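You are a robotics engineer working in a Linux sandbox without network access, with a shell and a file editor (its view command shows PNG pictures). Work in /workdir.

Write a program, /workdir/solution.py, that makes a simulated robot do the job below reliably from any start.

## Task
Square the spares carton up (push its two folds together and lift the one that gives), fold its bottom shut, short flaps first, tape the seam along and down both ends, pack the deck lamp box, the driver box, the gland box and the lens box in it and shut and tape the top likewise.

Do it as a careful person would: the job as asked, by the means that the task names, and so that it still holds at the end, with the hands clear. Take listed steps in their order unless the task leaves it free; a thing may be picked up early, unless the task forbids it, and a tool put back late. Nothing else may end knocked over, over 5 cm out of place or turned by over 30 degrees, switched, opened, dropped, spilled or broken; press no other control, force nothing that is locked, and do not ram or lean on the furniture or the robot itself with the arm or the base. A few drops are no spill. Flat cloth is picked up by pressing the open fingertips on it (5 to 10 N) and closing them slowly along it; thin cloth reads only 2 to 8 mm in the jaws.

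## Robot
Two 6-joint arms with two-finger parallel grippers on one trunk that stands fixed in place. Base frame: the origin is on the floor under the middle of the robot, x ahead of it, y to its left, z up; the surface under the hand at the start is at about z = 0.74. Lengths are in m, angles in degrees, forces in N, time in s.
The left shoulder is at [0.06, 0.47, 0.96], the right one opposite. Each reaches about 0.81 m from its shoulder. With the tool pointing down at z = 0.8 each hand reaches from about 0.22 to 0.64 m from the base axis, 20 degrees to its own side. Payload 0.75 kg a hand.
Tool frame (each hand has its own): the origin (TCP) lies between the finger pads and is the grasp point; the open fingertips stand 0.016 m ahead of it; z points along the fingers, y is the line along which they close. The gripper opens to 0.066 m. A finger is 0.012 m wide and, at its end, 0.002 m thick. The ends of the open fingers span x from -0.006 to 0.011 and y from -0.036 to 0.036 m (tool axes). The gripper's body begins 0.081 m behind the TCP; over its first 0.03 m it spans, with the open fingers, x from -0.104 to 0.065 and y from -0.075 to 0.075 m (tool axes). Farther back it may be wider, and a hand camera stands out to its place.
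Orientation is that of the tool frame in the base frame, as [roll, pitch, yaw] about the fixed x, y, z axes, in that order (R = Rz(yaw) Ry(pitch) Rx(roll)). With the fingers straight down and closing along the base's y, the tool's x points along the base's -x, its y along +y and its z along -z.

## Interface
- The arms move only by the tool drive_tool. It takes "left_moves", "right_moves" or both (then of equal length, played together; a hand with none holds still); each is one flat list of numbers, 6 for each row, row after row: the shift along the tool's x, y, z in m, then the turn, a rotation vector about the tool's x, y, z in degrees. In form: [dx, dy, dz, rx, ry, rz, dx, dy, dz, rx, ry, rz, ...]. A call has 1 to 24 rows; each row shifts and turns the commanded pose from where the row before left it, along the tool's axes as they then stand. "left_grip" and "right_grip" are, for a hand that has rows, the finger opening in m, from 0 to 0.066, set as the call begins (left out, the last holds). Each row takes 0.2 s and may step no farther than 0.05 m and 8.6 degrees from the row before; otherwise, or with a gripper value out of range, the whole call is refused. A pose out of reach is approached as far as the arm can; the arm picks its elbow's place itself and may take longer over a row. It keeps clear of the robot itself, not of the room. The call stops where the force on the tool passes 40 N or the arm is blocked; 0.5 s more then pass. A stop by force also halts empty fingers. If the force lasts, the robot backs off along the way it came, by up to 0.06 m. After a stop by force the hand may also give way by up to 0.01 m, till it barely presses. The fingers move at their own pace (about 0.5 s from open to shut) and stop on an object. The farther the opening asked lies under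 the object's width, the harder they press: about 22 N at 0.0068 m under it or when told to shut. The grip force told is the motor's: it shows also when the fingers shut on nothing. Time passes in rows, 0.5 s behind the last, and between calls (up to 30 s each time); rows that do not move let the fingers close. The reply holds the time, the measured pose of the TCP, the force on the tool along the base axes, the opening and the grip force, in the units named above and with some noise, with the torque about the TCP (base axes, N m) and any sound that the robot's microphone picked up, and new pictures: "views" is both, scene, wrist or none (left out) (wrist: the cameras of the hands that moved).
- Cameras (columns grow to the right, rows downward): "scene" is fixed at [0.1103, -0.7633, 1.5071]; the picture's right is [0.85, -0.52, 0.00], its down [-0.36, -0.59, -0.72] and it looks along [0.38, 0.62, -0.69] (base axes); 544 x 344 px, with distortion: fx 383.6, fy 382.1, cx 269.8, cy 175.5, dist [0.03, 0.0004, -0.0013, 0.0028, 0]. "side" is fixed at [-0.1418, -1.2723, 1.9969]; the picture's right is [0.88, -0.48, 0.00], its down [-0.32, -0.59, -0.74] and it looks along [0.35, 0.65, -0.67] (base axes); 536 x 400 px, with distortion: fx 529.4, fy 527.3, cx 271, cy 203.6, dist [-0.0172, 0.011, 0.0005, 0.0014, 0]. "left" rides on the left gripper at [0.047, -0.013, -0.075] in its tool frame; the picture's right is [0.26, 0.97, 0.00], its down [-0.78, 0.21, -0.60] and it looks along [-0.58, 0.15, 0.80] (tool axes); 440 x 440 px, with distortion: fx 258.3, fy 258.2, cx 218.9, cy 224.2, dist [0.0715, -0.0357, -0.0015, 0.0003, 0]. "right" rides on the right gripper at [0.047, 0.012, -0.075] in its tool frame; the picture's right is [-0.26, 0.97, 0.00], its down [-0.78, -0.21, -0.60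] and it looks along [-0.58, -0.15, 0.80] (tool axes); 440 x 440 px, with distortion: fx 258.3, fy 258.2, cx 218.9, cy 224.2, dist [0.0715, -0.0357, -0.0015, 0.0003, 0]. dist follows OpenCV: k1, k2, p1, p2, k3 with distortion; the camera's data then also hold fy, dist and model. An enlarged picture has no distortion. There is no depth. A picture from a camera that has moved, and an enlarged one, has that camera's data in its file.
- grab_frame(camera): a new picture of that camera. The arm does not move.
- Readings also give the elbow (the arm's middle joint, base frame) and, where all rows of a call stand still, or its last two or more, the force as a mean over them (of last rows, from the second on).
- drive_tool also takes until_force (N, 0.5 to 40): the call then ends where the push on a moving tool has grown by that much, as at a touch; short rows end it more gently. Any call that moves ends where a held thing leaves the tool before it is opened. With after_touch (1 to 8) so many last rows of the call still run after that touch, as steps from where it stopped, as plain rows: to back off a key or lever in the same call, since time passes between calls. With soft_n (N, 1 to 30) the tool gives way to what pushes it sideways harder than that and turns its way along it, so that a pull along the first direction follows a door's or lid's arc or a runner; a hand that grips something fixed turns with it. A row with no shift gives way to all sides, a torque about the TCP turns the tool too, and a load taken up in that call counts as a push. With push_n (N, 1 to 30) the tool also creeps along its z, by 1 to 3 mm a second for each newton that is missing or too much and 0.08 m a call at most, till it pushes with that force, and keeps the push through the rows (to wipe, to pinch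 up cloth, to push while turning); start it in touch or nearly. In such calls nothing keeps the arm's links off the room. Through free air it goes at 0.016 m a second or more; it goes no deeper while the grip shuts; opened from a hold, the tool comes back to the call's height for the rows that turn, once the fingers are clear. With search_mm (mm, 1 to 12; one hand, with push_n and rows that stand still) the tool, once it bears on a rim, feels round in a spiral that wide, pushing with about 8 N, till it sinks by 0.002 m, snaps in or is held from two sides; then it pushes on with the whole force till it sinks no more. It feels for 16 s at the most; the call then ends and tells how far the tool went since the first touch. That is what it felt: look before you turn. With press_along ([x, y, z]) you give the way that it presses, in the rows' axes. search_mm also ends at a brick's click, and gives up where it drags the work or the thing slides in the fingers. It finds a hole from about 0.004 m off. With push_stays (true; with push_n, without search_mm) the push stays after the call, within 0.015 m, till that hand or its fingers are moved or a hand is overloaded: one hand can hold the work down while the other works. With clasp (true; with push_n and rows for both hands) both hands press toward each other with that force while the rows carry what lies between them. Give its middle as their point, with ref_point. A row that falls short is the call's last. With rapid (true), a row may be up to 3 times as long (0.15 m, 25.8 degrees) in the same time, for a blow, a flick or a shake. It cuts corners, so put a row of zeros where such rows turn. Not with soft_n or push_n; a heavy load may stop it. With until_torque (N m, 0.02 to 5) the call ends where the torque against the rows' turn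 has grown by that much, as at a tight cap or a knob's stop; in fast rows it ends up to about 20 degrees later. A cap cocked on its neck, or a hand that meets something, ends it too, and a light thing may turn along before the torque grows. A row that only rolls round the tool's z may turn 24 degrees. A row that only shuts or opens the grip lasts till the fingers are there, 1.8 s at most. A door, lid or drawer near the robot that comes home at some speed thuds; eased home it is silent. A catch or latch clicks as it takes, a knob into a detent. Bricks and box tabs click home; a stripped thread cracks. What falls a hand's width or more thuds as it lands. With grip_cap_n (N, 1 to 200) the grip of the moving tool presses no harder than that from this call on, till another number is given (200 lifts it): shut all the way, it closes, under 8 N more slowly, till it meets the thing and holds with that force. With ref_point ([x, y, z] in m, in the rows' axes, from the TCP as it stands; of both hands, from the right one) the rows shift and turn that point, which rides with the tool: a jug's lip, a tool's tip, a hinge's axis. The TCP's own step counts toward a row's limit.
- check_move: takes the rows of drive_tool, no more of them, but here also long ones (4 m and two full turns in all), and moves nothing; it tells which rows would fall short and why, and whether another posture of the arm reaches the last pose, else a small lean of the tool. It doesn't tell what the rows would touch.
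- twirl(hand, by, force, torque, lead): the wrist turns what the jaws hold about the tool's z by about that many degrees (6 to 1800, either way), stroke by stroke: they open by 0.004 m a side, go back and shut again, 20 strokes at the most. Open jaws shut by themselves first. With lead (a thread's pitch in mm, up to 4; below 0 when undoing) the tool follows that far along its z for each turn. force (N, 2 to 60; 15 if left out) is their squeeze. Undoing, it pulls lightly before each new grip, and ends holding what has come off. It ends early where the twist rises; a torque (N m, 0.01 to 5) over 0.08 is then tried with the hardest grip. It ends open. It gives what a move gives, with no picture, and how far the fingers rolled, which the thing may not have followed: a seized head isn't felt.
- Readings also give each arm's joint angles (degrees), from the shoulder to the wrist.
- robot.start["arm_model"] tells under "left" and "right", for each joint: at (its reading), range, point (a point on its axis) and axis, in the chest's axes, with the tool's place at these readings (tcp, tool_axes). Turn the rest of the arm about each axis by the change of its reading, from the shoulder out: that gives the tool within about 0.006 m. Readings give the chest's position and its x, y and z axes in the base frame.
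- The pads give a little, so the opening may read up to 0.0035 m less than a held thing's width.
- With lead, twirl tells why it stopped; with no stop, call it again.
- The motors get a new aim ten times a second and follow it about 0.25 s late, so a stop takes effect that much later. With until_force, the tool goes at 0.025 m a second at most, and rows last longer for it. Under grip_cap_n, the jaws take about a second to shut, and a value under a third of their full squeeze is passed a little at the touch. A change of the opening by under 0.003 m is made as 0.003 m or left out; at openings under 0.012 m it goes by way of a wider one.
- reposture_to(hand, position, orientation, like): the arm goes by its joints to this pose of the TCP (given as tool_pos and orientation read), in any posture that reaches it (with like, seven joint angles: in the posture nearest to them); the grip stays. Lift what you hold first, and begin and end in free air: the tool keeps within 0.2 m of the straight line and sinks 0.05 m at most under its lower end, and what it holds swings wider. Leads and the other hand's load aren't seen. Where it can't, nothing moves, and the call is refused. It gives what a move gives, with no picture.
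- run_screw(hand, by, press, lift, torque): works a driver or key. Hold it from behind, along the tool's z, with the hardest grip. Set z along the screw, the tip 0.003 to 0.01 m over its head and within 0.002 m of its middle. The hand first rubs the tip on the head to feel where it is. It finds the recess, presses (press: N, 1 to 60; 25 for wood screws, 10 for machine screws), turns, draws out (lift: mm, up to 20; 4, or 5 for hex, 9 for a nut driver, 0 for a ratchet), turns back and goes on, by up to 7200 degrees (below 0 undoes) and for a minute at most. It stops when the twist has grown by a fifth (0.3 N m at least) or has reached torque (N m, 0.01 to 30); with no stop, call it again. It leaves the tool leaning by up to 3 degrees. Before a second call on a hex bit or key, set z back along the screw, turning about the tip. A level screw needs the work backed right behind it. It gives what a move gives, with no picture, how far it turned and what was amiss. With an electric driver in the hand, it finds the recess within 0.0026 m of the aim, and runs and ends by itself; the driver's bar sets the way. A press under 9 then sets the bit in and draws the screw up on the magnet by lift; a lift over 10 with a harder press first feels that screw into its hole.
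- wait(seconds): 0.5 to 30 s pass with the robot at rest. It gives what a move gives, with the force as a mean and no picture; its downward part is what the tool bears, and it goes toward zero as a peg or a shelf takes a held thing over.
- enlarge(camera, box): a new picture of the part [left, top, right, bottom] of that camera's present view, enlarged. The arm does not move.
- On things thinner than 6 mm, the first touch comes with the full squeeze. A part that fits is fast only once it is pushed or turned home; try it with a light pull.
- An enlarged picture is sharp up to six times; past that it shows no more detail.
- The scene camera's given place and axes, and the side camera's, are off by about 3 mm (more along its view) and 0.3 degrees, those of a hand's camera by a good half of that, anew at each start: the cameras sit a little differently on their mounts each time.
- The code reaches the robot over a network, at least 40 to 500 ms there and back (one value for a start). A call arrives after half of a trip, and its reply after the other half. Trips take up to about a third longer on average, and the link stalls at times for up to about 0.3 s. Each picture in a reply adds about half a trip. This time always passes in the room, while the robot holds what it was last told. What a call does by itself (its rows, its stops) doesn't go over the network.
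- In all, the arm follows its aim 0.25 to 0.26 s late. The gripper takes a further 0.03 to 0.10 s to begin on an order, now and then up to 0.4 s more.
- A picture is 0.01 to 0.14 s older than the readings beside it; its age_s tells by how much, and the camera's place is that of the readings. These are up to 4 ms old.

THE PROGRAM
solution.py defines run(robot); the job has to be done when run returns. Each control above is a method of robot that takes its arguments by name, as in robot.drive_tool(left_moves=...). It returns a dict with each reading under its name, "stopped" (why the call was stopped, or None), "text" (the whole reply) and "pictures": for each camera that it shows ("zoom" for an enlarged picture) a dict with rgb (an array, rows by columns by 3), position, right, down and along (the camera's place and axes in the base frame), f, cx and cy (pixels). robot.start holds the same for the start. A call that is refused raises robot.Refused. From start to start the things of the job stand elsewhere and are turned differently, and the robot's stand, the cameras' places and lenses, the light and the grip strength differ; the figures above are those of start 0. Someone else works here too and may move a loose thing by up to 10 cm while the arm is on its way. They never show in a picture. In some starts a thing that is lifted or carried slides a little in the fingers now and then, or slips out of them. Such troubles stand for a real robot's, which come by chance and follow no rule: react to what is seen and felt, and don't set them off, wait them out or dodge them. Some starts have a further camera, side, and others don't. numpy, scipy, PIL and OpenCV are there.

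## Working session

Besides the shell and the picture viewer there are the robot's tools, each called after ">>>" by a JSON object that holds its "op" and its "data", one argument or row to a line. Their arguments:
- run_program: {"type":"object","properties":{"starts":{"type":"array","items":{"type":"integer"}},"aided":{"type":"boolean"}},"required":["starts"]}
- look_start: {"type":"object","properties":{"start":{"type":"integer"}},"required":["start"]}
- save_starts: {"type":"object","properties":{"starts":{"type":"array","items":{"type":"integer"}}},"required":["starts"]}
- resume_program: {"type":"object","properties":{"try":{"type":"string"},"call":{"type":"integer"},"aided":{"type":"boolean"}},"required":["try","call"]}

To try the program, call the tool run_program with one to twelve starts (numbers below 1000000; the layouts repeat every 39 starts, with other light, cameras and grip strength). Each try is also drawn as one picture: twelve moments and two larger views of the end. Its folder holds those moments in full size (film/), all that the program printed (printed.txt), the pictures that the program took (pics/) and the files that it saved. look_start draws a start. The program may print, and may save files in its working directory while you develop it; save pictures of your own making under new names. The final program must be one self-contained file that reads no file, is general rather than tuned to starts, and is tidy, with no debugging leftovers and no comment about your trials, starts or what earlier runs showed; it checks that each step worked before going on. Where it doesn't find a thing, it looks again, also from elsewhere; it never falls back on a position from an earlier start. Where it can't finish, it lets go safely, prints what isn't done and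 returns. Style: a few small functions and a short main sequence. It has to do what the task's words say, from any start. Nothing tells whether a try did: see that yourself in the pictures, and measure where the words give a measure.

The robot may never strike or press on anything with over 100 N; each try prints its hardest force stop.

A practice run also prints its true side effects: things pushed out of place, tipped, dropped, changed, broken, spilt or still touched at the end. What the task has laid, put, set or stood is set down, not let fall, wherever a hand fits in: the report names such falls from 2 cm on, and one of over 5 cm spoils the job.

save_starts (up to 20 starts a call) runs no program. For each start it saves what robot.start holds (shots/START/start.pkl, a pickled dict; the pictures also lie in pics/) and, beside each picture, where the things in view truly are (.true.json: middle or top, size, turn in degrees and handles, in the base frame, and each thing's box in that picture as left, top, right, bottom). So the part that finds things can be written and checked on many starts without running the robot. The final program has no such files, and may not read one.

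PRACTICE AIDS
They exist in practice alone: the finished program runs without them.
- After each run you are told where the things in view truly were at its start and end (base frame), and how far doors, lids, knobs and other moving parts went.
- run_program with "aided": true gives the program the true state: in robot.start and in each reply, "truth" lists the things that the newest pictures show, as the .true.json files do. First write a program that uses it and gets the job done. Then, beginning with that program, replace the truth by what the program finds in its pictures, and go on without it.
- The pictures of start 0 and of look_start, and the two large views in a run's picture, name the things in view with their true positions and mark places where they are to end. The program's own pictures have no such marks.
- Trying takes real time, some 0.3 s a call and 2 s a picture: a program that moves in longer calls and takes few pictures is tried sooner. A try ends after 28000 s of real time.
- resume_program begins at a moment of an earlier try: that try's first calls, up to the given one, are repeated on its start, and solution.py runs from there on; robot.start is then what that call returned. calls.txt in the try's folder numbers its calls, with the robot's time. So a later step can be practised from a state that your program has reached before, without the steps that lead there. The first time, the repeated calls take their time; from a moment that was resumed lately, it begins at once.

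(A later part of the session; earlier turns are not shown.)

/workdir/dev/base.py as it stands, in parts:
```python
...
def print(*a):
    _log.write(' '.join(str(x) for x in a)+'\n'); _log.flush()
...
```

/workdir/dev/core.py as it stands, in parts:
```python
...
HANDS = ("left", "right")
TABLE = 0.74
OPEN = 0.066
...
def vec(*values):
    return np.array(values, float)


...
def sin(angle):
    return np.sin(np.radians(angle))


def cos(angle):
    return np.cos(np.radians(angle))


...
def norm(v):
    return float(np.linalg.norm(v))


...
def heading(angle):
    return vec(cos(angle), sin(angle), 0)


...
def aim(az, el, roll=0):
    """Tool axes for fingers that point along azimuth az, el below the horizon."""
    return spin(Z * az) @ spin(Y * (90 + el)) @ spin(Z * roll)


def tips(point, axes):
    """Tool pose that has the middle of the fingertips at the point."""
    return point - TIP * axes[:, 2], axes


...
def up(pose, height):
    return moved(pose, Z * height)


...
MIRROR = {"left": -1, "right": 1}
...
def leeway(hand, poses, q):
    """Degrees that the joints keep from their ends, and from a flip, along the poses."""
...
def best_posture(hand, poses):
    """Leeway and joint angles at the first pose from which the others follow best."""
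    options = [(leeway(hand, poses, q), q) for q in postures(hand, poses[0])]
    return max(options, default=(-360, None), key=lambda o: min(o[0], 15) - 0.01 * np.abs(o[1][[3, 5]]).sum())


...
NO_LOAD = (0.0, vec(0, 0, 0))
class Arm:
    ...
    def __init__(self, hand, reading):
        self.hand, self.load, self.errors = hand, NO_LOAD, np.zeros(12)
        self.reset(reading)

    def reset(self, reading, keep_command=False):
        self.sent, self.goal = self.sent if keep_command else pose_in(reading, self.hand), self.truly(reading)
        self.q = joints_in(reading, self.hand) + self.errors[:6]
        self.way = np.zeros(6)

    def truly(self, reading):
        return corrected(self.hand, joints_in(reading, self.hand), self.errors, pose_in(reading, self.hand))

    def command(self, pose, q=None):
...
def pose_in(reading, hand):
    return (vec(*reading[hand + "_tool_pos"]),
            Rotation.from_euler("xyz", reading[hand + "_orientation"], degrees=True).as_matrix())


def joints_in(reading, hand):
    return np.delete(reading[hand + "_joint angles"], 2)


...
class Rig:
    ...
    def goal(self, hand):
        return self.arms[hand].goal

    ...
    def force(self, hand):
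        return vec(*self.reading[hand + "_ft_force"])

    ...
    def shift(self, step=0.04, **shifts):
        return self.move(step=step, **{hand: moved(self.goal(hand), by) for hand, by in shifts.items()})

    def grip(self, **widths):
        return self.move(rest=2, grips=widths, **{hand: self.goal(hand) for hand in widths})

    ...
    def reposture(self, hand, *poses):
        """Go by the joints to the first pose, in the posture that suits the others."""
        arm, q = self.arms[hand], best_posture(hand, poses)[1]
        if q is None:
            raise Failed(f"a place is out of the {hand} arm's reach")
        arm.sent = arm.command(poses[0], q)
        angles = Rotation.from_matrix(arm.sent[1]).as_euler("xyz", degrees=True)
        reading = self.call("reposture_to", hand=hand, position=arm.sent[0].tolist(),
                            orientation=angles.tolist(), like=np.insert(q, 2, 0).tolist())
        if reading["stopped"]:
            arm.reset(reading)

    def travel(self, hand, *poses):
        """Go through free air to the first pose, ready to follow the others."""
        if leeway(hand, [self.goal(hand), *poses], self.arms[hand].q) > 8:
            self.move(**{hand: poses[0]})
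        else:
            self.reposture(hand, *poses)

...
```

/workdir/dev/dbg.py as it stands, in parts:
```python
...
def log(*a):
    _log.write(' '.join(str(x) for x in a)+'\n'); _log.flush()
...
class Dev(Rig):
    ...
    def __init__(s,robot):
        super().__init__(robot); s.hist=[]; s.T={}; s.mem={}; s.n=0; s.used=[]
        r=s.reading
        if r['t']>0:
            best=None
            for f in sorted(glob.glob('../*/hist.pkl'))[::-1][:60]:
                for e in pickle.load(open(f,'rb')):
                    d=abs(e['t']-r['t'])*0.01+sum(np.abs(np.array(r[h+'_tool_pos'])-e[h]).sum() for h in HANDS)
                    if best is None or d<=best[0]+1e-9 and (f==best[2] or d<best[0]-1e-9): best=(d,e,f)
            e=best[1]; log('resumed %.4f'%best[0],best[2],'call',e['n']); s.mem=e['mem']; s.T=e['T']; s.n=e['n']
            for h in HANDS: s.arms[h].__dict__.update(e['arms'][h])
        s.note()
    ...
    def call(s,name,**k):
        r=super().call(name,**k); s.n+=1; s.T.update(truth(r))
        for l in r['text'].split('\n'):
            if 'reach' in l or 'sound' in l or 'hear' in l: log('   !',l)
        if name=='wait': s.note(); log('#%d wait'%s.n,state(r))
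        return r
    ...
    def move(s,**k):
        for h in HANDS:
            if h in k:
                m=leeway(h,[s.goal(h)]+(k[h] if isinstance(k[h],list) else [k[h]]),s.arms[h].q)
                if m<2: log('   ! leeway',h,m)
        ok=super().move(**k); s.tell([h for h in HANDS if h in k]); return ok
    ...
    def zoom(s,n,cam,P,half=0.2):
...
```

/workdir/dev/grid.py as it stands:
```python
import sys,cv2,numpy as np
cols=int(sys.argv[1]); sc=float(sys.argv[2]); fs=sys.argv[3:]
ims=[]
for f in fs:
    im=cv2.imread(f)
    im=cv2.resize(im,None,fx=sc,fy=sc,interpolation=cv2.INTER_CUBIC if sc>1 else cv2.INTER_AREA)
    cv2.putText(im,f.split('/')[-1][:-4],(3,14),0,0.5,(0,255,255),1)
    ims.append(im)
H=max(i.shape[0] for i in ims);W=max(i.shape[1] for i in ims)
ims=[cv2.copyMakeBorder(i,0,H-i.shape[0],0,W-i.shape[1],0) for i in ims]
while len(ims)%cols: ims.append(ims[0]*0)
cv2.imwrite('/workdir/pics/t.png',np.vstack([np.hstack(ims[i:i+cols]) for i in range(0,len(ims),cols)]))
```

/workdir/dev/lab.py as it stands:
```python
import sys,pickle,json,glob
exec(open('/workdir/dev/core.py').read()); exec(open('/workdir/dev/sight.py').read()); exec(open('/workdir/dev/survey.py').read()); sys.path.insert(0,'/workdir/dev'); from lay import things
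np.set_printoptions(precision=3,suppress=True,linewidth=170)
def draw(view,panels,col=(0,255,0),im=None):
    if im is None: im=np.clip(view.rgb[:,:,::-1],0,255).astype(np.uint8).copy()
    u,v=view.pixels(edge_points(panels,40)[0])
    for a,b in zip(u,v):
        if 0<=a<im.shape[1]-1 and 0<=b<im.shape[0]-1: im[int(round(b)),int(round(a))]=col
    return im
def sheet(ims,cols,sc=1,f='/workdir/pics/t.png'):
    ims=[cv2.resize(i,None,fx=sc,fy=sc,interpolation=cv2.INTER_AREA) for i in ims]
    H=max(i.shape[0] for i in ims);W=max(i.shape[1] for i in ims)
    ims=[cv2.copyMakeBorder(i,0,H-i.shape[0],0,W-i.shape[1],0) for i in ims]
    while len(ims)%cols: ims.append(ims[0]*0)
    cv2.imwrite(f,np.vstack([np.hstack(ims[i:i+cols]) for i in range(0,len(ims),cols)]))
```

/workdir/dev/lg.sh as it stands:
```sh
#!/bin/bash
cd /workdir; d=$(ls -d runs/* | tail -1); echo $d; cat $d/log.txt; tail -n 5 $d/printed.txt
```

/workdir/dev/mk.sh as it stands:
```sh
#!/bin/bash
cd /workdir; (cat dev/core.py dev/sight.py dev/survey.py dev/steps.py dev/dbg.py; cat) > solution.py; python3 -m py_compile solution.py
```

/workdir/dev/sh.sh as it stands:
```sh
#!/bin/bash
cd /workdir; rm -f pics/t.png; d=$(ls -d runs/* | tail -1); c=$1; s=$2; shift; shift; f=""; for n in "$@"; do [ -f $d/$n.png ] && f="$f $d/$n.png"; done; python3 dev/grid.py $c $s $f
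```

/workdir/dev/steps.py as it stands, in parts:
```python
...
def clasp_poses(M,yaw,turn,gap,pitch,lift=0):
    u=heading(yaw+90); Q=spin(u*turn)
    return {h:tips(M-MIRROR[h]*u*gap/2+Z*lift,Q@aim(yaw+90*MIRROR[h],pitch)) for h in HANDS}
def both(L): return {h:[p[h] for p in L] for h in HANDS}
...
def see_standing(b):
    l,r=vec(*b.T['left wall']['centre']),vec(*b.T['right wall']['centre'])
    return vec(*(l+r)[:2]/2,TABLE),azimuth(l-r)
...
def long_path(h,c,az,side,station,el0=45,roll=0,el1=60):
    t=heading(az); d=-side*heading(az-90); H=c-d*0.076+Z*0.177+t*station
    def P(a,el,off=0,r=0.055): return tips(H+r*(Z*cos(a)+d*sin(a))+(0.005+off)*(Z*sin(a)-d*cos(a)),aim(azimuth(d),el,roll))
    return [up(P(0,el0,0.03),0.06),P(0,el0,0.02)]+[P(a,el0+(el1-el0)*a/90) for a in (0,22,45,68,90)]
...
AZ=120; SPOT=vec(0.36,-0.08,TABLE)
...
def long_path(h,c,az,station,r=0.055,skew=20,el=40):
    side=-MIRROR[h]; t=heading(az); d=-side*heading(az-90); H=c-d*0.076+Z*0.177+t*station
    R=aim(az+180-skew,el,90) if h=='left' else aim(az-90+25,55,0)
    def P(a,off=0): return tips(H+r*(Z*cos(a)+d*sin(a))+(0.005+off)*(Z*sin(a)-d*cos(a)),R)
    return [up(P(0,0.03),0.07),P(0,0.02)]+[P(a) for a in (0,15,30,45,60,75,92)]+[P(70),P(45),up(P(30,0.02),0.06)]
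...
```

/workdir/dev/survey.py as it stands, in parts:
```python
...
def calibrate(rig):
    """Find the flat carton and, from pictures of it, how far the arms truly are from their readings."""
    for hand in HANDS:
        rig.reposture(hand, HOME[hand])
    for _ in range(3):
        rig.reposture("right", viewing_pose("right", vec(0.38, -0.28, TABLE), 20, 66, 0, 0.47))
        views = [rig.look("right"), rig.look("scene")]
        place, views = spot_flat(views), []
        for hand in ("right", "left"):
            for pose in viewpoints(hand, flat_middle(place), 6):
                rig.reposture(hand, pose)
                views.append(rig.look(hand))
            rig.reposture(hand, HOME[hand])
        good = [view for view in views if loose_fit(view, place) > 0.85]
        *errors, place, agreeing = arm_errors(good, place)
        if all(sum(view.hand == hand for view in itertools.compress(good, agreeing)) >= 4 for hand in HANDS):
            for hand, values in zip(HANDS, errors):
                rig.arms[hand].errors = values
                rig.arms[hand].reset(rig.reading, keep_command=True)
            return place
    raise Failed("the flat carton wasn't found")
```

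>>> {"op": "resume_program", "data": {
  "try": "038_start10",
  "call": 100,
  "aided": true
}}

```text
start 10: the program ran to its end; ended at 285 s after 33 calls; force stops 0; side effects: none; picture: runs/041_start10/film.png
truly, at the start (base frame, m): spares carton middle [0.38, -0.175, 0.742], turned -90.0 degrees; deck lamp box middle [0.283, 0.039, 0.761], turned -50.0 degrees; spares carton inside top [0.335, -0.175, 0.818], turned -90.0 degrees; driver box middle [0.468, 0.174, 0.755], turned -34.0 degrees; gland box middle [0.332, 0.234, 0.756], turned 122.0 degrees; lens box middle [0.59, 0.064, 0.753], turned 79.0 degrees; spares carton left bottom flap middle [0.295, -0.14, 0.748], turned to 0.0 degrees (shut 90.0, open 0.0); spares carton left wall middle [0.38, -0.14, 0.748], turned to 2.0 degrees (shut 90.0, open 0.0); spares carton front bottom flap middle [0.291, -0.175, 0.742], turned to 0.0 degrees (shut 90.0, open 0.0); spares carton left top flap middle [0.465, -0.14, 0.748], turned to 0.0 degrees (shut 90.0, open 0.0); spares carton back bottom flap middle [0.291, -0.325, 0.751], turned to 0.0 degrees (shut 90.0, open 0.0); spares carton front top flap middle [0.469, -0.175, 0.742], turned to 0.0 degrees (shut 90.0, open 0.0); spares carton back wall middle [0.38, -0.325, 0.751], turned to 178.0 degrees (shut 90.0, open 0.0); spares carton right bottom flap middle [0.295, -0.36, 0.744], turned to -0.0 degrees (shut 90.0, open 0.0); spares carton right wall middle [0.38, -0.36, 0.744], turned to 2.0 degrees (shut 90.0, open 0.0); spares carton back top flap middle [0.469, -0.325, 0.751], turned to 0.0 degrees (shut 90.0, open 0.0)
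truly, at the end (base frame, m): spares carton middle [0.276, -0.048, 0.866], turned -81.0 degrees; deck lamp box middle [0.472, 0.282, 0.761], turned -90.0 degrees; spares carton inside top [0.352, -0.037, 0.911], turned -81.0 degrees; driver box middle [0.382, 0.282, 0.755], turned -91.0 degrees; gland box middle [0.292, 0.28, 0.756], turned 0.0 degrees; lens box middle [0.59, 0.064, 0.753], turned 79.0 degrees; spares carton left bottom flap middle [0.341, 0.034, 0.912], turned to 92.4 degrees (shut 90.0, open 0.0); spares carton right bottom flap middle [0.364, -0.111, 0.911], turned to 92.6 degrees (shut 90.0, open 0.0); spares carton left wall middle [0.336, 0.072, 0.866], turned to 88.4 degrees (shut 90.0, open 0.0); spares carton right wall middle [0.369, -0.149, 0.866], turned to 88.4 degrees (shut 90.0, open 0.0); spares carton front bottom flap middle [0.276, -0.048, 0.955], turned to 0.1 degrees (shut 90.0, open 0.0); spares carton back bottom flap middle [0.429, -0.029, 0.955], turned to 0.0 degrees (shut 90.0, open 0.0); spares carton back wall middle [0.429, -0.029, 0.866], turned to 91.6 degrees (shut 90.0, open 0.0); spares carton left top flap middle [0.336, 0.072, 0.782], turned to -0.0 degrees (shut 90.0, open 0.0); spares carton right top flap middle [0.369, -0.149, 0.782], turned to 0.0 degrees (shut 90.0, open 0.0); spares carton front top flap middle [0.277, -0.048, 0.778], turned to 1.3 degrees (shut 90.0, open 0.0)
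truly, parts that move: spares carton left bottom flap turns from 90 (shut) to 0 (open) degrees: 0 at the start, 0 to 152.6 on the way, 92.4 at the end; spares carton left wall turns from 90 (shut) to 0 (open) degrees: 2 at the start, 2 to 88.8 on the way, 88.4 at the end; spares carton front bottom flap turns from 90 (shut) to 0 (open) degrees: 0 at the start, 0 to 0.1 on the way, 0.1 at the end; spares carton left top flap turns from 90 (shut) to 0 (open) degrees: 0 at the start, 0 to 0 on the way, -0 at the end; spares carton back bottom flap turns from 90 (shut) to 0 (open) degrees: 0 at the start, 0 to 0 on the way, 0 at the end; spares carton front top flap turns from 90 (shut) to 0 (open) degrees: 0 at the start, 0 to 1.6 on the way, 1.3 at the end; spares carton back wall turns from 90 (shut) to 0 (open) degrees: 178 at the start, 91.2 to 178 on the way, 91.6 at the end; spares carton right bottom flap turns from 90 (shut) to 0 (open) degrees: -0 at the start, -0 to 152.7 on the way, 92.6 at the end
```

```bash
cd /workdir; dev/lg.sh
```

```text
runs/041_start10
resumed 0.0000 ../040_start10/hist.pkl call 101
== set_test after call 101 t 178.2
#104 wait | lbf 128 rbf 128 rw 89 c[0.276,-0.049,0.866] y-82 t90
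#106 wait | lbf 71 rbf 70 rw 89 c[0.276,-0.049,0.866] y-82 t90
#108 wait | lbf 131 rbf 132 rw 89 c[0.276,-0.049,0.866] y-82 t90
#110 wait | lbf 77 rbf 77 rw 89 c[0.276,-0.048,0.866] y-82 t90
#112 wait | lbf 133 rbf 132 rw 89 c[0.276,-0.048,0.866] y-82 t90
#114 wait | lbf 80 rbf 80 rw 89 c[0.277,-0.048,0.866] y-82 t90
#116 wait | lbf 136 rbf 135 rw 89 c[0.276,-0.048,0.866] y-82 t90
#118 wait | lbf 82 rbf 82 rw 89 c[0.277,-0.048,0.866] y-82 t90
#120 wait | lbf 141 rbf 146 rw 89 c[0.276,-0.048,0.866] y-82 t90
#122 wait | lbf 84 rbf 85 rw 88 c[0.277,-0.048,0.866] y-82 t90
#124 wait | lbf 140 rbf 147 rw 88 c[0.276,-0.048,0.866] y-82 t90
#126 wait | lbf 85 rbf 89 rw 88 c[0.277,-0.048,0.866] y-82 t90
#128 wait | lbf 152 rbf 153 rw 88 c[0.276,-0.048,0.866] y-82 t90
#130 wait | lbf 89 rbf 91 rw 88 c[0.276,-0.048,0.866] y-82 t90
#132 wait | lbf 153 rbf 153 rw 88 c[0.276,-0.048,0.866] y-82 t90
#134 wait | lbf 92 rbf 93 rw 88 c[0.276,-0.048,0.866] y-81 t90
```

```bash
cd /workdir; cat >> dev/steps.py <<'E'
def jam_test(b):
    c,az=see_standing(b); log(c,az)
    b.shift(left=Z*0.1,right=Z*0.1)
    P={h:long_path(h,c,az,0) for h in HANDS}
    for h in HANDS: b.travel(h,*P[h])
    for i,j in ((1,3),(3,4),(4,5),(5,6),(6,7),(7,9)):
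        b.move(**{h:P[h][i:j] for h in HANDS},step=0.008,turn=4)
        if norm(b.force('left'))>20: return
    b.zoom('b','side',SPOT+Z*0.15,0.25)
    b.call('wait',seconds=3)
    b.move(**{h:P[h][9:11] for h in HANDS},step=0.008,turn=4)
    b.move(**{h:P[h][11:] for h in HANDS})
    b.zoom('c','side',SPOT+Z*0.15,0.25)
E
echo "def run(robot): stages(robot,jam_test)" | dev/mk.sh; grep -n wait runs/041_start10/calls.txt | tr '\n' ' '
```

```text
71:71 126.7 s wait 73:73 135.3 s wait 103:103 182.6 s wait 105:105 186.1 s wait 107:107 191.9 s wait 109:109 195.4 s wait 111:111 208.0 s wait 113:113 211.5 s wait 115:115 244.2 s wait 117:117 247.7 s wait 119:119 251.0 s wait 121:121 254.7 s wait 123:123 262.5 s wait 125:125 266.2 s wait 127:127 269.5 s wait 129:129 273.2 s wait 131:131 281.1 s wait 133:133 284.9 s wait 
```

>>> {"op": "resume_program", "data": {
  "try": "041_start10",
  "call": 109,
  "aided": true
}}

```text
start 10: the program ran to its end; ended at 208 s after 7 calls; force stops 0; side effects: wj carton back bottom is still touched; wj carton front bottom is still touched; picture: runs/042_start10/film.png
truly, at the start (base frame, m): spares carton middle [0.38, -0.175, 0.742], turned -90.0 degrees; deck lamp box middle [0.283, 0.039, 0.761], turned -50.0 degrees; spares carton inside top [0.335, -0.175, 0.818], turned -90.0 degrees; driver box middle [0.468, 0.174, 0.755], turned -34.0 degrees; gland box middle [0.332, 0.234, 0.756], turned 122.0 degrees; lens box middle [0.59, 0.064, 0.753], turned 79.0 degrees; spares carton left bottom flap middle [0.295, -0.14, 0.748], turned to 0.0 degrees (shut 90.0, open 0.0); spares carton left wall middle [0.38, -0.14, 0.748], turned to 2.0 degrees (shut 90.0, open 0.0); spares carton front bottom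 flap middle [0.291, -0.175, 0.742], turned to 0.0 degrees (shut 90.0, open 0.0); spares carton left top flap middle [0.465, -0.14, 0.748], turned to 0.0 degrees (shut 90.0, open 0.0); spares carton back bottom flap middle [0.291, -0.325, 0.751], turned to 0.0 degrees (shut 90.0, open 0.0); spares carton front top flap middle [0.469, -0.175, 0.742], turned to 0.0 degrees (shut 90.0, open 0.0); spares carton back wall middle [0.38, -0.325, 0.751], turned to 178.0 degrees (shut 90.0, open 0.0); spares carton right bottom flap middle [0.295, -0.36, 0.744], turned to -0.0 degrees (shut 90.0, open 0.0); spares carton right wall middle [0.38, -0.36, 0.744], turned to 2.0 degrees (shut 90.0, open 0.0); spares carton back top flap middle [0.469, -0.325, 0.751], turned to 0.0 degrees (shut 90.0, open 0.0)
truly, at the end (base frame, m): spares carton middle [0.283, -0.047, 0.866], turned -81.0 degrees; deck lamp box middle [0.472, 0.282, 0.761], turned -90.0 degrees; spares carton inside top [0.359, -0.035, 0.911], turned -81.0 degrees; driver box middle [0.382, 0.282, 0.755], turned -91.0 degrees; gland box middle [0.292, 0.28, 0.756], turned 0.0 degrees; lens box middle [0.59, 0.064, 0.753], turned 79.0 degrees; spares carton front bottom flap middle [0.292, -0.046, 0.954], turned to 13.1 degrees (shut 90.0, open 0.0); spares carton back bottom flap middle [0.427, -0.025, 0.954], turned to 13.1 degrees (shut 90.0, open 0.0); spares carton left bottom flap middle [0.348, 0.038, 0.922], turned to 77.4 degrees (shut 90.0, open 0.0); spares carton back wall middle [0.435, -0.023, 0.866], turned to 90.1 degrees (shut 90.0, open 0.0); spares carton right bottom flap middle [0.371, -0.109, 0.922], turned to 77.4 degrees (shut 90.0, open 0.0); spares carton left wall middle [0.342,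 0.075, 0.866], turned to 89.9 degrees (shut 90.0, open 0.0); spares carton right wall middle [0.377, -0.146, 0.866], turned to 89.9 degrees (shut 90.0, open 0.0); spares carton front top flap middle [0.283, -0.047, 0.778], turned to -1.0 degrees (shut 90.0, open 0.0); spares carton back top flap middle [0.434, -0.024, 0.778], turned to 2.4 degrees (shut 90.0, open 0.0); spares carton left top flap middle [0.342, 0.075, 0.781], turned to -0.0 degrees (shut 90.0, open 0.0)
truly, parts that move: spares carton left bottom flap turns from 90 (shut) to 0 (open) degrees: 0 at the start, 0 to 130.9 on the way, 77.4 at the end; spares carton left wall turns from 90 (shut) to 0 (open) degrees: 2 at the start, 2 to 89.9 on the way, 89.9 at the end; spares carton front bottom flap turns from 90 (shut) to 0 (open) degrees: 0 at the start, 0 to 13.1 on the way, 13.1 at the end; spares carton left top flap turns from 90 (shut) to 0 (open) degrees: 0 at the start, 0 to 0 on the way, -0 at the end; spares carton back bottom flap turns from 90 (shut) to 0 (open) degrees: 0 at the start, 0 to 13.1 on the way, 13.1 at the end; spares carton front top flap turns from 90 (shut) to 0 (open) degrees: 0 at the start, -1 to 1.3 on the way, -1 at the end; spares carton back wall turns from 90 (shut) to 0 (open) degrees: 178 at the start, 90.1 to 178 on the way, 90.1 at the end; spares carton right bottom flap turns from 90 (shut) to 0 (open) degrees: -0 at the start, -0 to 131.5 on the way, 77.4 at the end
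```

```bash
cd /workdir; dev/lg.sh; dev/sh.sh 2 0.7 a b c
```

```text
runs/042_start10
resumed 0.0008 ../041_start10/hist.pkl call 110
== jam_test after call 110 t 195.4
[ 0.353 -0.039  0.74 ] 97.94935916974696
#111 L[341,49,1059] e[1,0,-3] F[-3,4,-3] w0 R[365,-127,1063] e[0,0,1] F[-1,0,-3] w0  | lbf 77 rbf 77 rw 89 c[0.276,-0.048,0.866] y-82 t90
#112 jump(23) L[465,-12,1055] e[0,0,2] F[-8,6,-2] w0  | lbf 77 rbf 77 rw 89 c[0.276,-0.048,0.866] y-82 t90
#113 R[235,-59,1057] e[0,0,2] F[0,1,2] w0  | lbf 77 rbf 77 rw 89 c[0.276,-0.048,0.866] y-82 t90
#114 L[436,-16,982] e[1,0,0] F[9,-6,0] w0 R[263,-55,986] e[-1,1,1] F[-2,-2,-1] w0  | lbf 77 rbf 77 rw 89 c[0.276,-0.048,0.866] y-82 t90
#115 L[429,-14,982] e[8,4,0] F[11,-4,1] w0 R[273,-51,984] e[-6,2,0] F[-5,-6,-1] w0  | bbf 8 fbf 8 lbf 77 rbf 77 rw 89 c[0.279,-0.048,0.866] y-81 t90
#116 L[424,-11,984] e[17,8,6] F[16,-3,3] w0 R[280,-46,982] e[-13,5,2] F[-14,-7,2] w0  | bbf 12 fbf 13 lbf 77 rbf 77 rw 90 c[0.281,-0.05,0.866] y-81 t90
#117 L[426,-7,983] e[30,14,13] F[24,-4,5] w0 R[282,-39,978] e[-23,11,6] F[-22,-11,8] w0  | bbf 13 btf 2 fbf 13 lbf 77 rbf 77 rw 90 c[0.283,-0.047,0.866] y-81 t90Traceback (most recent call last):
  File "/workdir/dev/grid.py", line 9, in <module>
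    H=max(i.shape[0] for i in ims);W=max(i.shape[1] for i in ims)
ValueError: max() iterable argument is empty
```

>>> {"op": "resume_program", "data": {
  "try": "041_start10",
  "call": 117,
  "aided": true
}}

```text
start 10: the program ran to its end; ended at 262 s after 8 calls; force stops 0; side effects: wj carton back bottom is still touched; wj carton front bottom is still touched; picture: runs/043_start10/film.png
truly, at the start (base frame, m): spares carton middle [0.38, -0.175, 0.742], turned -90.0 degrees; deck lamp box middle [0.283, 0.039, 0.761], turned -50.0 degrees; spares carton inside top [0.335, -0.175, 0.818], turned -90.0 degrees; driver box middle [0.468, 0.174, 0.755], turned -34.0 degrees; gland box middle [0.332, 0.234, 0.756], turned 122.0 degrees; lens box middle [0.59, 0.064, 0.753], turned 79.0 degrees; spares carton left bottom flap middle [0.295, -0.14, 0.748], turned to 0.0 degrees (shut 90.0, open 0.0); spares carton left wall middle [0.38, -0.14, 0.748], turned to 2.0 degrees (shut 90.0, open 0.0); spares carton front bottom flap middle [0.291, -0.175, 0.742], turned to 0.0 degrees (shut 90.0, open 0.0); spares carton left top flap middle [0.465, -0.14, 0.748], turned to 0.0 degrees (shut 90.0, open 0.0); spares carton back bottom flap middle [0.291, -0.325, 0.751], turned to 0.0 degrees (shut 90.0, open 0.0); spares carton front top flap middle [0.469, -0.175, 0.742], turned to 0.0 degrees (shut 90.0, open 0.0); spares carton back wall middle [0.38, -0.325, 0.751], turned to 178.0 degrees (shut 90.0, open 0.0); spares carton right bottom flap middle [0.295, -0.36, 0.744], turned to -0.0 degrees (shut 90.0, open 0.0); spares carton right wall middle [0.38, -0.36, 0.744], turned to 2.0 degrees (shut 90.0, open 0.0); spares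 carton back top flap middle [0.469, -0.325, 0.751], turned to 0.0 degrees (shut 90.0, open 0.0)
truly, at the end (base frame, m): spares carton middle [0.287, -0.049, 0.866], turned -81.0 degrees; deck lamp box middle [0.472, 0.282, 0.761], turned -90.0 degrees; spares carton inside top [0.363, -0.036, 0.911], turned -81.0 degrees; driver box middle [0.382, 0.282, 0.755], turned -91.0 degrees; gland box middle [0.292, 0.28, 0.756], turned 0.0 degrees; lens box middle [0.59, 0.064, 0.753], turned 79.0 degrees; spares carton front bottom flap middle [0.303, -0.046, 0.952], turned to 24.2 degrees (shut 90.0, open 0.0); spares carton back bottom flap middle [0.424, -0.026, 0.952], turned to 23.1 degrees (shut 90.0, open 0.0); spares carton left bottom flap middle [0.351, 0.037, 0.918], turned to 83.1 degrees (shut 90.0, open 0.0); spares carton back wall middle [0.439, -0.024, 0.866], turned to 90.1 degrees (shut 90.0, open 0.0); spares carton right bottom flap middle [0.375, -0.109, 0.918], turned to 82.6 degrees (shut 90.0, open 0.0); spares carton left wall middle [0.345, 0.074, 0.866], turned to 89.8 degrees (shut 90.0, open 0.0); spares carton right wall middle [0.381, -0.147, 0.866], turned to 89.8 degrees (shut 90.0, open 0.0); spares carton front top flap middle [0.284, -0.049, 0.778], turned to -4.4 degrees (shut 90.0, open 0.0); spares carton back top flap middle [0.435, -0.025, 0.778], turned to 5.8 degrees (shut 90.0, open 0.0); spares carton left top flap middle [0.345, 0.074, 0.781], turned to -0.0 degrees (shut 90.0, open 0.0)
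truly, parts that move: spares carton left bottom flap turns from 90 (shut) to 0 (open) degrees: 0 at the start, 0 to 135.9 on the way, 83.1 at the end; spares carton left wall turns from 90 (shut) to 0 (open) degrees: 2 at the start, 2 to 89.8 on the way, 89.8 at the end; spares carton front bottom flap turns from 90 (shut) to 0 (open) degrees: 0 at the start, 0 to 24.2 on the way, 24.2 at the end; spares carton left top flap turns from 90 (shut) to 0 (open) degrees: 0 at the start, 0 to 0 on the way, -0 at the end; spares carton back bottom flap turns from 90 (shut) to 0 (open) degrees: 0 at the start, 0 to 23.1 on the way, 23.1 at the end; spares carton front top flap turns from 90 (shut) to 0 (open) degrees: 0 at the start, -4.4 to 1.2 on the way, -4.4 at the end; spares carton back wall turns from 90 (shut) to 0 (open) degrees: 178 at the start, 90.1 to 178 on the way, 90.1 at the end; spares carton right bottom flap turns from 90 (shut) to 0 (open) degrees: -0 at the start, -0 to 135.2 on the way, 82.6 at the end
```

```bash
cd /workdir; dev/lg.sh | tail -n 9; dev/sh.sh 2 0.7 a b c 2>/dev/null
```

```text
[ 0.353 -0.038  0.74 ] 98.23896057563522
#119 L[341,48,1059] e[2,-1,-3] F[-2,4,-3] w0 R[364,-128,1063] e[0,-1,1] F[-1,1,-3] w0  | lbf 82 rbf 82 rw 89 c[0.277,-0.048,0.866] y-82 t90
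#120 jump(23) L[466,-10,1055] e[0,0,2] F[-8,6,-3] w0  | lbf 82 rbf 82 rw 89 c[0.277,-0.048,0.866] y-82 t90
#121 R[236,-60,1056] e[1,-1,1] F[1,1,2] w0  | lbf 82 rbf 82 rw 89 c[0.277,-0.048,0.866] y-82 t90
#122 L[437,-15,982] e[1,0,0] F[8,-6,0] w0 R[264,-55,986] e[-1,0,1] F[-3,-3,0] w0  | lbf 82 rbf 82 rw 88 c[0.277,-0.048,0.866] y-82 t90
#123 L[429,-14,982] e[8,3,0] F[11,-6,0] w0 R[274,-51,986] e[-5,2,1] F[-5,-6,0] w0  | bbf 8 fbf 8 lbf 82 rbf 82 rw 88 c[0.279,-0.048,0.866] y-80 t90
#124 L[421,-12,982] e[14,7,5] F[13,-4,1] w0 R[284,-47,982] e[-9,4,2] F[-9,-7,2] w0  | bbf 15 fbf 18 lbf 82 rbf 82 rw 89 c[0.28,-0.05,0.866] y-80 t90
#125 L[419,-10,981] e[23,11,11] F[17,-1,5] w0 R[289,-41,977] e[-16,9,4] F[-16,-7,5] w0  | bbf 20 btf 2 fbf 22 lbf 83 rbf 82 rw 90 c[0.282,-0.05,0.866] y-81 t90
#126 L[419,-7,981] e[33,15,22] F[23,-1,7] w0 R[294,-37,974] e[-20,11,12] F[-21,-11,12] w0  | bbf 23 btf 6 fbf 24 ftf -4 lbf 83 rbf 83 rw 90 c[0.287,-0.049,0.866] y-81 t90
```

```bash
cd /workdir; cat >> dev/steps.py <<'E'
def turn_tmp(b):
    c,az=see_standing(b); M0=c+Z*0.128; M=SPOT+Z*0.128
    b.shift(left=Z*0.12,right=Z*0.12); b.grip(left=OPEN,right=OPEN)
    path=[clasp_poses(M0+(M-M0)*k,az-90+(AZ-az)*k,0,0.208,25,0.001) for k in (0,0.25,0.5,0.75,1)]
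    pre=clasp_poses(M0,az-90,0,0.28,25,0.15)
    for h in HANDS: b.travel(h,pre[h],*[p[h] for p in path])
    b.move(**clasp_poses(M0,az-90,0,0.27,25)); b.move(**path[0],step=0.01)
    b.move(**both(path[1:]),step=0.015,turn=4)
    b.move(**clasp_poses(M,AZ-90,0,0.27,25),step=0.01)
    b.move(**clasp_poses(M,AZ-90,0,0.29,25,0.18))
    b.grip(left=0,right=0)
def long_flaps(b):
    c,az=see_standing(b); log(c,az)
    P={h:long_path(h,c,az,0) for h in HANDS}
    for h in HANDS: b.travel(h,*P[h])
    for i,j in ((1,3),(3,4),(4,5),(5,6),(6,7),(7,9)):
        b.move(**{h:P[h][i:j] for h in HANDS},step=0.008,turn=4)
        if norm(b.force('left'))>22: return
    b.zoom('b','side',SPOT+Z*0.15,0.25)
    b.call('wait',seconds=4)
    b.move(**{h:P[h][9:11] for h in HANDS},step=0.008,turn=4)
    b.move(**{h:P[h][11:] for h in HANDS})
    b.zoom('c','side',SPOT+Z*0.15,0.25)
E
echo "def run(robot): stages(robot,turn_tmp,long_flaps)" | dev/mk.sh
```

```text
(no output)
```

>>> {"op": "resume_program", "data": {
  "try": "041_start10",
  "call": 133,
  "aided": true
}}

```text
start 10: the program ran to its end; ended at 326 s after 23 calls; force stops 0; side effects: none; picture: runs/044_start10/film.png
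truly, at the start (base frame, m): spares carton middle [0.38, -0.175, 0.742], turned -90.0 degrees; deck lamp box middle [0.283, 0.039, 0.761], turned -50.0 degrees; spares carton inside top [0.335, -0.175, 0.818], turned -90.0 degrees; driver box middle [0.468, 0.174, 0.755], turned -34.0 degrees; gland box middle [0.332, 0.234, 0.756], turned 122.0 degrees; lens box middle [0.59, 0.064, 0.753], turned 79.0 degrees; spares carton left bottom flap middle [0.295, -0.14, 0.748], turned to 0.0 degrees (shut 90.0, open 0.0); spares carton left wall middle [0.38, -0.14, 0.748], turned to 2.0 degrees (shut 90.0, open 0.0); spares carton front bottom flap middle [0.291, -0.175, 0.742], turned to 0.0 degrees (shut 90.0, open 0.0); spares carton left top flap middle [0.465, -0.14, 0.748], turned to 0.0 degrees (shut 90.0, open 0.0); spares carton back bottom flap middle [0.291, -0.325, 0.751], turned to 0.0 degrees (shut 90.0, open 0.0); spares carton front top flap middle [0.469, -0.175, 0.742], turned to 0.0 degrees (shut 90.0, open 0.0); spares carton back wall middle [0.38, -0.325, 0.751], turned to 178.0 degrees (shut 90.0, open 0.0); spares carton right bottom flap middle [0.295, -0.36, 0.744], turned to -0.0 degrees (shut 90.0, open 0.0); spares carton right wall middle [0.38, -0.36, 0.744], turned to 2.0 degrees (shut 90.0, open 0.0); spares carton back top flap middle [0.469, -0.325, 0.751], turned to 0.0 degrees (shut 90.0, open 0.0)
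truly, at the end (base frame, m): spares carton middle [0.276, -0.141, 0.866], turned -54.0 degrees; deck lamp box middle [0.472, 0.282, 0.761], turned -90.0 degrees; spares carton inside top [0.338, -0.095, 0.911], turned -54.0 degrees; driver box middle [0.382, 0.282, 0.755], turned -91.0 degrees; gland box middle [0.292, 0.28, 0.756], turned 0.0 degrees; lens box middle [0.59, 0.064, 0.753], turned 79.0 degrees; spares carton back bottom flap middle [0.403, -0.056, 0.955], turned to 1.5 degrees (shut 90.0, open 0.0); spares carton front bottom flap middle [0.285, -0.134, 0.954], turned to 17.0 degrees (shut 90.0, open 0.0); spares carton right bottom flap middle [0.384, -0.157, 0.912], turned to 92.6 degrees (shut 90.0, open 0.0); spares carton left bottom flap middle [0.295, -0.039, 0.912], turned to 92.3 degrees (shut 90.0, open 0.0); spares carton back wall middle [0.404, -0.056, 0.866], turned to 92.6 degrees (shut 90.0, open 0.0); spares carton right wall middle [0.405, -0.189, 0.866], turned to 87.4 degrees (shut 90.0, open 0.0); spares carton left wall middle [0.274, -0.007, 0.866], turned to 87.4 degrees (shut 90.0, open 0.0); spares carton back top flap middle [0.404, -0.056, 0.778], turned to -0.4 degrees (shut 90.0, open 0.0); spares carton front top flap middle [0.277, -0.14, 0.778], turned to 2.1 degrees (shut 90.0, open 0.0); spares carton right top flap middle [0.405, -0.189, 0.782], turned to 0.0 degrees (shut 90.0, open 0.0)
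truly, parts that move: spares carton left bottom flap turns from 90 (shut) to 0 (open) degrees: 0 at the start, 0 to 152.6 on the way, 92.3 at the end; spares carton left wall turns from 90 (shut) to 0 (open) degrees: 2 at the start, 2 to 88.6 on the way, 87.4 at the end; spares carton front bottom flap turns from 90 (shut) to 0 (open) degrees: 0 at the start, 0 to 35.5 on the way, 17 at the end; spares carton left top flap turns from 90 (shut) to 0 (open) degrees: 0 at the start, 0 to 0 on the way, -0 at the end; spares carton back bottom flap turns from 90 (shut) to 0 (open) degrees: 0 at the start, 0 to 12.9 on the way, 1.5 at the end; spares carton front top flap turns from 90 (shut) to 0 (open) degrees: 0 at the start, 0 to 2.4 on the way, 2.1 at the end; spares carton back wall turns from 90 (shut) to 0 (open) degrees: 178 at the start, 91.4 to 178 on the way, 92.6 at the end; spares carton right bottom flap turns from 90 (shut) to 0 (open) degrees: -0 at the start, -0 to 152.7 on the way, 92.6 at the end
```

```bash
cd /workdir; dev/lg.sh; dev/sh.sh 2 0.7 a b c 2>/dev/null
```

```text
runs/044_start10
resumed 0.0011 ../041_start10/hist.pkl call 134
== turn_tmp after call 134 t 284.9
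#135 L[339,48,1083] e[0,0,1] F[-5,6,-3] w0 R[365,-128,1082] e[0,-2,0] F[-5,-3,-4] w0  | lbf 92 rbf 93 rw 88 c[0.276,-0.048,0.866] y-81 t90
#136 L[340,48,1083] e[0,-1,1] F[-4,5,-3] R[366,-129,1082] e[1,-2,0] F[-2,-3,0]  | lbf 92 rbf 93 rw 88 c[0.276,-0.048,0.866] y-81 t90
#137 jump(21) L[330,114,1024] e[1,0,-1] F[4,-4,-1]  | lbf 92 rbf 93 rw 88 c[0.276,-0.048,0.866] y-81 t90
#138 R[376,-192,1028] e[1,-1,3] F[1,1,2]  | lbf 92 rbf 93 rw 88 c[0.276,-0.048,0.866] y-81 t90
#139 L[331,109,876] e[0,0,2] F[1,0,1] R[374,-187,879] e[0,0,4] F[1,0,2]  | lbf 92 rbf 93 rw 88 c[0.276,-0.048,0.866] y-81 t90
#140 L[338,87,871] e[3,8,-5] F[-6,17,2] R[375,-166,875] e[5,-10,-1] F[-2,-16,2]  | lbf 92 rbf 93 rw 87 c[0.274,-0.054,0.866] y-79 t90
#141 L[297,26,869] e[-4,4,-7] F[-8,15,1] R[427,-195,876] e[7,-12,0] F[-1,-11,0]  | lbf 92 rbf 93 rw 87 c[0.328,-0.105,0.866] y-58 t90
#142 L[285,49,874] e[0,-1,0] F[2,-4,-3] R[434,-210,876] e[0,-1,2] F[-6,-1,2]  | lbf 92 rbf 93 rw 87 c[0.328,-0.104,0.866] y-58 t90
   ! leeway left -25.178377765179704
   ! left hand out of reach, approached as far as the arm can: row 6 (row 6: the arm can't take that pose from this posture; short by 0.005 m and 0.0 degrees)
#143 L[277,54,1052] e[0,0,0] F[0,-1,-3] R[439,-218,1057] e[0,0,0] F[0,0,-3]  | lbf 92 rbf 93 rw 87 c[0.328,-0.104,0.866] y-58 t90
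#144 L[275,56,1067] e[-1,2,15] F[0,-2,-1] w0 R[441,-218,1065] e[2,0,8] F[-1,0,-4] w0  | lbf 92 rbf 93 rw 87 c[0.328,-0.104,0.866] y-58 t90
== long_flaps after call 144 t 303.3
[ 0.395 -0.066  0.74 ] 122.19573393471325
#145 jump(26) L[486,6,1054] e[0,0,2] F[-7,5,-2] w0  | lbf 92 rbf 93 rw 87 c[0.328,-0.104,0.866] y-58 t90
#146 R[295,-134,1071] e[-1,-2,16] F[-2,-3,-2] w0  | lbf 92 rbf 93 rw 87 c[0.328,-0.104,0.866] y-58 t90
#147 L[461,-11,981] e[1,0,-1] F[6,-6,-1] w0 R[323,-117,1003] e[2,-1,18] F[-3,-4,-2] w0  | lbf 92 rbf 93 rw 87 c[0.327,-0.105,0.866] y-58 t90
#148 L[454,-15,981] e[6,3,-1] F[9,-4,0] w0 R[333,-110,1004] e[0,-1,20] F[-4,-5,-1] w0  | bbf 7 fbf 8 lbf 92 rbf 93 rw 87 c[0.327,-0.104,0.866] y-58 t90
#149 L[449,-17,980] e[12,8,2] F[11,-2,0] w0 R[344,-103,1002] e[0,-1,21] F[-6,-6,1] w0  | bbf 12 fbf 18 lbf 92 rbf 93 rw 87 c[0.327,-0.104,0.866] y-57 t90
#150 L[441,-22,974] e[15,10,4] F[11,0,1] w0 R[354,-95,993] e[-1,0,21] F[-8,-6,2] w0  | bbf 13 fbf 36 ftf 2 lbf 92 rbf 93 rw 87 c[0.319,-0.11,0.866] y-56 t90
#151 L[418,-38,961] e[0,-1,2] F[1,0,2] w0 R[365,-89,983] e[2,0,21] F[-4,-3,0] w0  | fbf 16 lbf 92 rbf 93 rw 87 c[0.278,-0.139,0.866] y-55 t90
#152 L[409,-43,932] e[0,0,1] F[1,-1,2] w0 R[377,-83,962] e[6,1,29] F[2,2,9] w0  | fbf 21 lbf 92 rbf 93 rw 87 c[0.275,-0.141,0.866] y-54 t89
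#154 wait | fbf 23 lbf 92 rbf 93 rw 87 c[0.274,-0.142,0.866] y-54 t89
#155 L[427,-32,969] e[1,0,-1] F[0,-1,-3] w0 R[357,-95,993] e[2,0,21] F[4,3,-1] w0  | fbf 17 ftf 2 lbf 92 rbf 93 rw 87 c[0.276,-0.141,0.866] y-54 t90
#156 L[451,-16,1047] e[0,0,-1] F[0,0,-4] w0 R[329,-112,1069] e[-1,-2,19] F[0,0,-3] w0  | fbf 17 ftf 2 lbf 92 rbf 93 rw 87 c[0.276,-0.141,0.866] y-54 t90
```

View /workdir/pics/t.png

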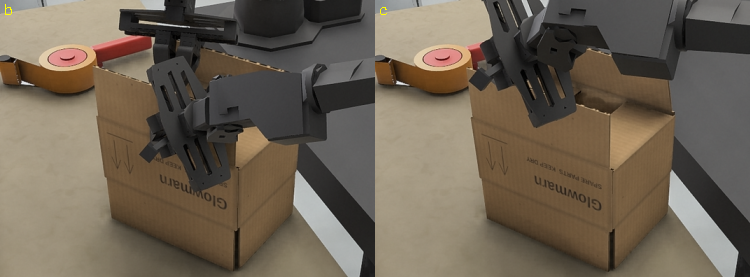

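```bash
cd /workdir; python3 - <<'E'
s=open('dev/core.py').read()
s=s.replace('''        self.hand, self.load, self.errors = hand, NO_LOAD, np.zeros(12)
        self.reset(reading)

    def reset(self, reading, keep_command=False):
        self.sent, self.goal = self.sent if keep_command else pose_in(reading, self.hand), self.truly(reading)
        self.q = joints_in(reading, self.hand) + self.errors[:6]
        self.way = np.zeros(6)
''','''        self.hand, self.load, self.errors = hand, NO_LOAD, np.zeros(12)
        self.reset(reading)

    def reset(self, reading):
        """Start anew from the readings; the command is only a guess until the next move by the joints."""
        self.q, self.way, self.sure = joints_in(reading, self.hand) + self.errors[:6], np.zeros(6), False
        self.sent = self.command(self.truly(reading), self.q)
''')
s=s.replace('''        if reading["stopped"]:
            arm.reset(reading)

    def travel''','''        arm.sure = True
        if reading["stopped"]:
            arm.reset(reading)

    def travel''')
s=s.replace("if leeway(hand, [self.goal(hand), *poses], self.arms[hand].q) > 8:","if self.arms[hand].sure and leeway(hand, [self.goal(hand), *poses], self.arms[hand].q) > 8:")
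open('dev/core.py','w').write(s)
s=open('dev/survey.py').read()
s=s.replace("reset(rig.reading, keep_command=True)","reset(rig.reading)")
open('dev/survey.py','w').write(s)
E
cat >> dev/steps.py <<'E'
def long_path(h,c,az,station=0,skew=20,el=45):
    side=-MIRROR[h]; t=heading(az); d=-side*heading(az-90); H=c-d*0.076+Z*0.177+t*station
    R=aim(az+180-skew,el,90) if h=='left' else aim(az-skew-10,el+10,90)
    def P(a,off=0,r=0.048): return tips(H+r*(Z*cos(a)+d*sin(a))+(0.005+off)*(Z*sin(a)-d*cos(a)),R)
    return [up(P(0,0.035),0.07),P(0,0.03)]+[P(a,o) for a,o in ((0,0.005),(15,0),(30,-0.003),(45,-0.005),(60,-0.006),(75,-0.008),(90,-0.01))]+[P(70),P(45),up(P(30,0.02),0.06)]
def long_flaps(b):
    c,az=see_standing(b); log(c,az)
    P={h:long_path(h,c,az,0) for h in HANDS}
    for h in HANDS: b.travel(h,*P[h])
    for i,j in ((1,3),(3,4),(4,5),(5,6),(6,7),(7,9)):
        b.move(**{h:P[h][i:j] for h in HANDS},step=0.008,turn=4)
        if norm(b.force('left'))>22: return
    b.zoom('b','side',SPOT+Z*0.15,0.25)
    b.call('wait',seconds=4)
    b.move(**{h:P[h][9:11] for h in HANDS},step=0.008,turn=4)
    b.move(**{h:P[h][11:] for h in HANDS})
    b.zoom('c','side',SPOT+Z*0.15,0.25)
E
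cat > /tmp/a.py <<'E'
exec(open('/workdir/dev/lab.py').read()); exec(open('/workdir/dev/steps.py').read())
for c,az in ((vec(0.392,-0.064,TABLE),122),(SPOT,120)):
  print([int(best_posture(h,long_path(h,c,az,0))[0]) for h in HANDS])
E
python3 /tmp/a.py; echo "def run(robot): stages(robot,long_flaps)" | dev/mk.sh; sed -i "s/for h in HANDS: s.arms\[h\].__dict__.update(e\['arms'\]\[h\])/for h in HANDS: s.arms[h].__dict__.update(e['arms'][h])/" dev/dbg.py; tail -n 25 runs/044_start10/calls.txt | head -14 | tr '\n' ' '
```

```text
[26, 26]
[26, 26]
132 283.3 s drive_tool 133 284.9 s wait 134 286.3 s drive_tool 135 287.9 s drive_tool 136 291.0 s reposture_to 137 293.6 s drive_tool 138 295.2 s drive_tool 139 296.6 s drive_tool 140 298.8 s drive_tool 141 300.1 s drive_tool 142 302.1 s drive_tool 143 303.3 s drive_tool 144 307.3 s reposture_to 145 309.9 s drive_tool 
```

>>> {"op": "resume_program", "data": {
  "try": "044_start10",
  "call": 143,
  "aided": true
}}

```text
start 10: the program ran to its end; ended at 325 s after 13 calls; force stops 0; side effects: none; picture: runs/045_start10/film.png
truly, at the start (base frame, m): spares carton middle [0.38, -0.175, 0.742], turned -90.0 degrees; deck lamp box middle [0.283, 0.039, 0.761], turned -50.0 degrees; spares carton inside top [0.335, -0.175, 0.818], turned -90.0 degrees; driver box middle [0.468, 0.174, 0.755], turned -34.0 degrees; gland box middle [0.332, 0.234, 0.756], turned 122.0 degrees; lens box middle [0.59, 0.064, 0.753], turned 79.0 degrees; spares carton left bottom flap middle [0.295, -0.14, 0.748], turned to 0.0 degrees (shut 90.0, open 0.0); spares carton left wall middle [0.38, -0.14, 0.748], turned to 2.0 degrees (shut 90.0, open 0.0); spares carton front bottom flap middle [0.291, -0.175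, 0.742], turned to 0.0 degrees (shut 90.0, open 0.0); spares carton left top flap middle [0.465, -0.14, 0.748], turned to 0.0 degrees (shut 90.0, open 0.0); spares carton back bottom flap middle [0.291, -0.325, 0.751], turned to 0.0 degrees (shut 90.0, open 0.0); spares carton front top flap middle [0.469, -0.175, 0.742], turned to 0.0 degrees (shut 90.0, open 0.0); spares carton back wall middle [0.38, -0.325, 0.751], turned to 178.0 degrees (shut 90.0, open 0.0); spares carton right bottom flap middle [0.295, -0.36, 0.744], turned to -0.0 degrees (shut 90.0, open 0.0); spares carton right wall middle [0.38, -0.36, 0.744], turned to 2.0 degrees (shut 90.0, open 0.0); spares carton back top flap middle [0.469, -0.325, 0.751], turned to 0.0 degrees (shut 90.0, open 0.0)
truly, at the end (base frame, m): spares carton middle [0.291, -0.134, 0.866], turned -55.0 degrees; deck lamp box middle [0.472, 0.282, 0.761], turned -90.0 degrees; spares carton inside top [0.354, -0.09, 0.911], turned -55.0 degrees; driver box middle [0.382, 0.282, 0.755], turned -91.0 degrees; gland box middle [0.292, 0.28, 0.756], turned 0.0 degrees; lens box middle [0.59, 0.064, 0.753], turned 79.0 degrees; spares carton front bottom flap middle [0.312, -0.12, 0.946], turned to 40.6 degrees (shut 90.0, open 0.0); spares carton back bottom flap middle [0.416, -0.054, 0.955], turned to 8.5 degrees (shut 90.0, open 0.0); spares carton right bottom flap middle [0.4, -0.152, 0.912], turned to 92.6 degrees (shut 90.0, open 0.0); spares carton left bottom flap middle [0.312, -0.033, 0.912], turned to 92.3 degrees (shut 90.0, open 0.0); spares carton back wall middle [0.421, -0.051, 0.866], turned to 92.6 degrees (shut 90.0, open 0.0); spares carton right wall middle [0.42, -0.184, 0.866], turned to 87.4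 degrees (shut 90.0, open 0.0); spares carton left wall middle [0.292, -0.001, 0.866], turned to 87.4 degrees (shut 90.0, open 0.0); spares carton back top flap middle [0.421, -0.051, 0.778], turned to -0.6 degrees (shut 90.0, open 0.0); spares carton front top flap middle [0.292, -0.133, 0.778], turned to 1.8 degrees (shut 90.0, open 0.0); spares carton right top flap middle [0.42, -0.184, 0.782], turned to 0.0 degrees (shut 90.0, open 0.0)
truly, parts that move: spares carton left bottom flap turns from 90 (shut) to 0 (open) degrees: 0 at the start, 0 to 92.4 on the way, 92.3 at the end; spares carton left wall turns from 90 (shut) to 0 (open) degrees: 2 at the start, 2 to 88.4 on the way, 87.4 at the end; spares carton front bottom flap turns from 90 (shut) to 0 (open) degrees: 0 at the start, 0 to 75 on the way, 40.6 at the end; spares carton left top flap turns from 90 (shut) to 0 (open) degrees: 0 at the start, 0 to 0 on the way, -0 at the end; spares carton back bottom flap turns from 90 (shut) to 0 (open) degrees: 0 at the start, 0 to 24.1 on the way, 8.5 at the end; spares carton front top flap turns from 90 (shut) to 0 (open) degrees: 0 at the start, 0 to 5.5 on the way, 1.8 at the end; spares carton back wall turns from 90 (shut) to 0 (open) degrees: 178 at the start, 91.6 to 178 on the way, 92.6 at the end; spares carton right bottom flap turns from 90 (shut) to 0 (open) degrees: -0 at the start, -0 to 92.6 on the way, 92.6 at the end
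```

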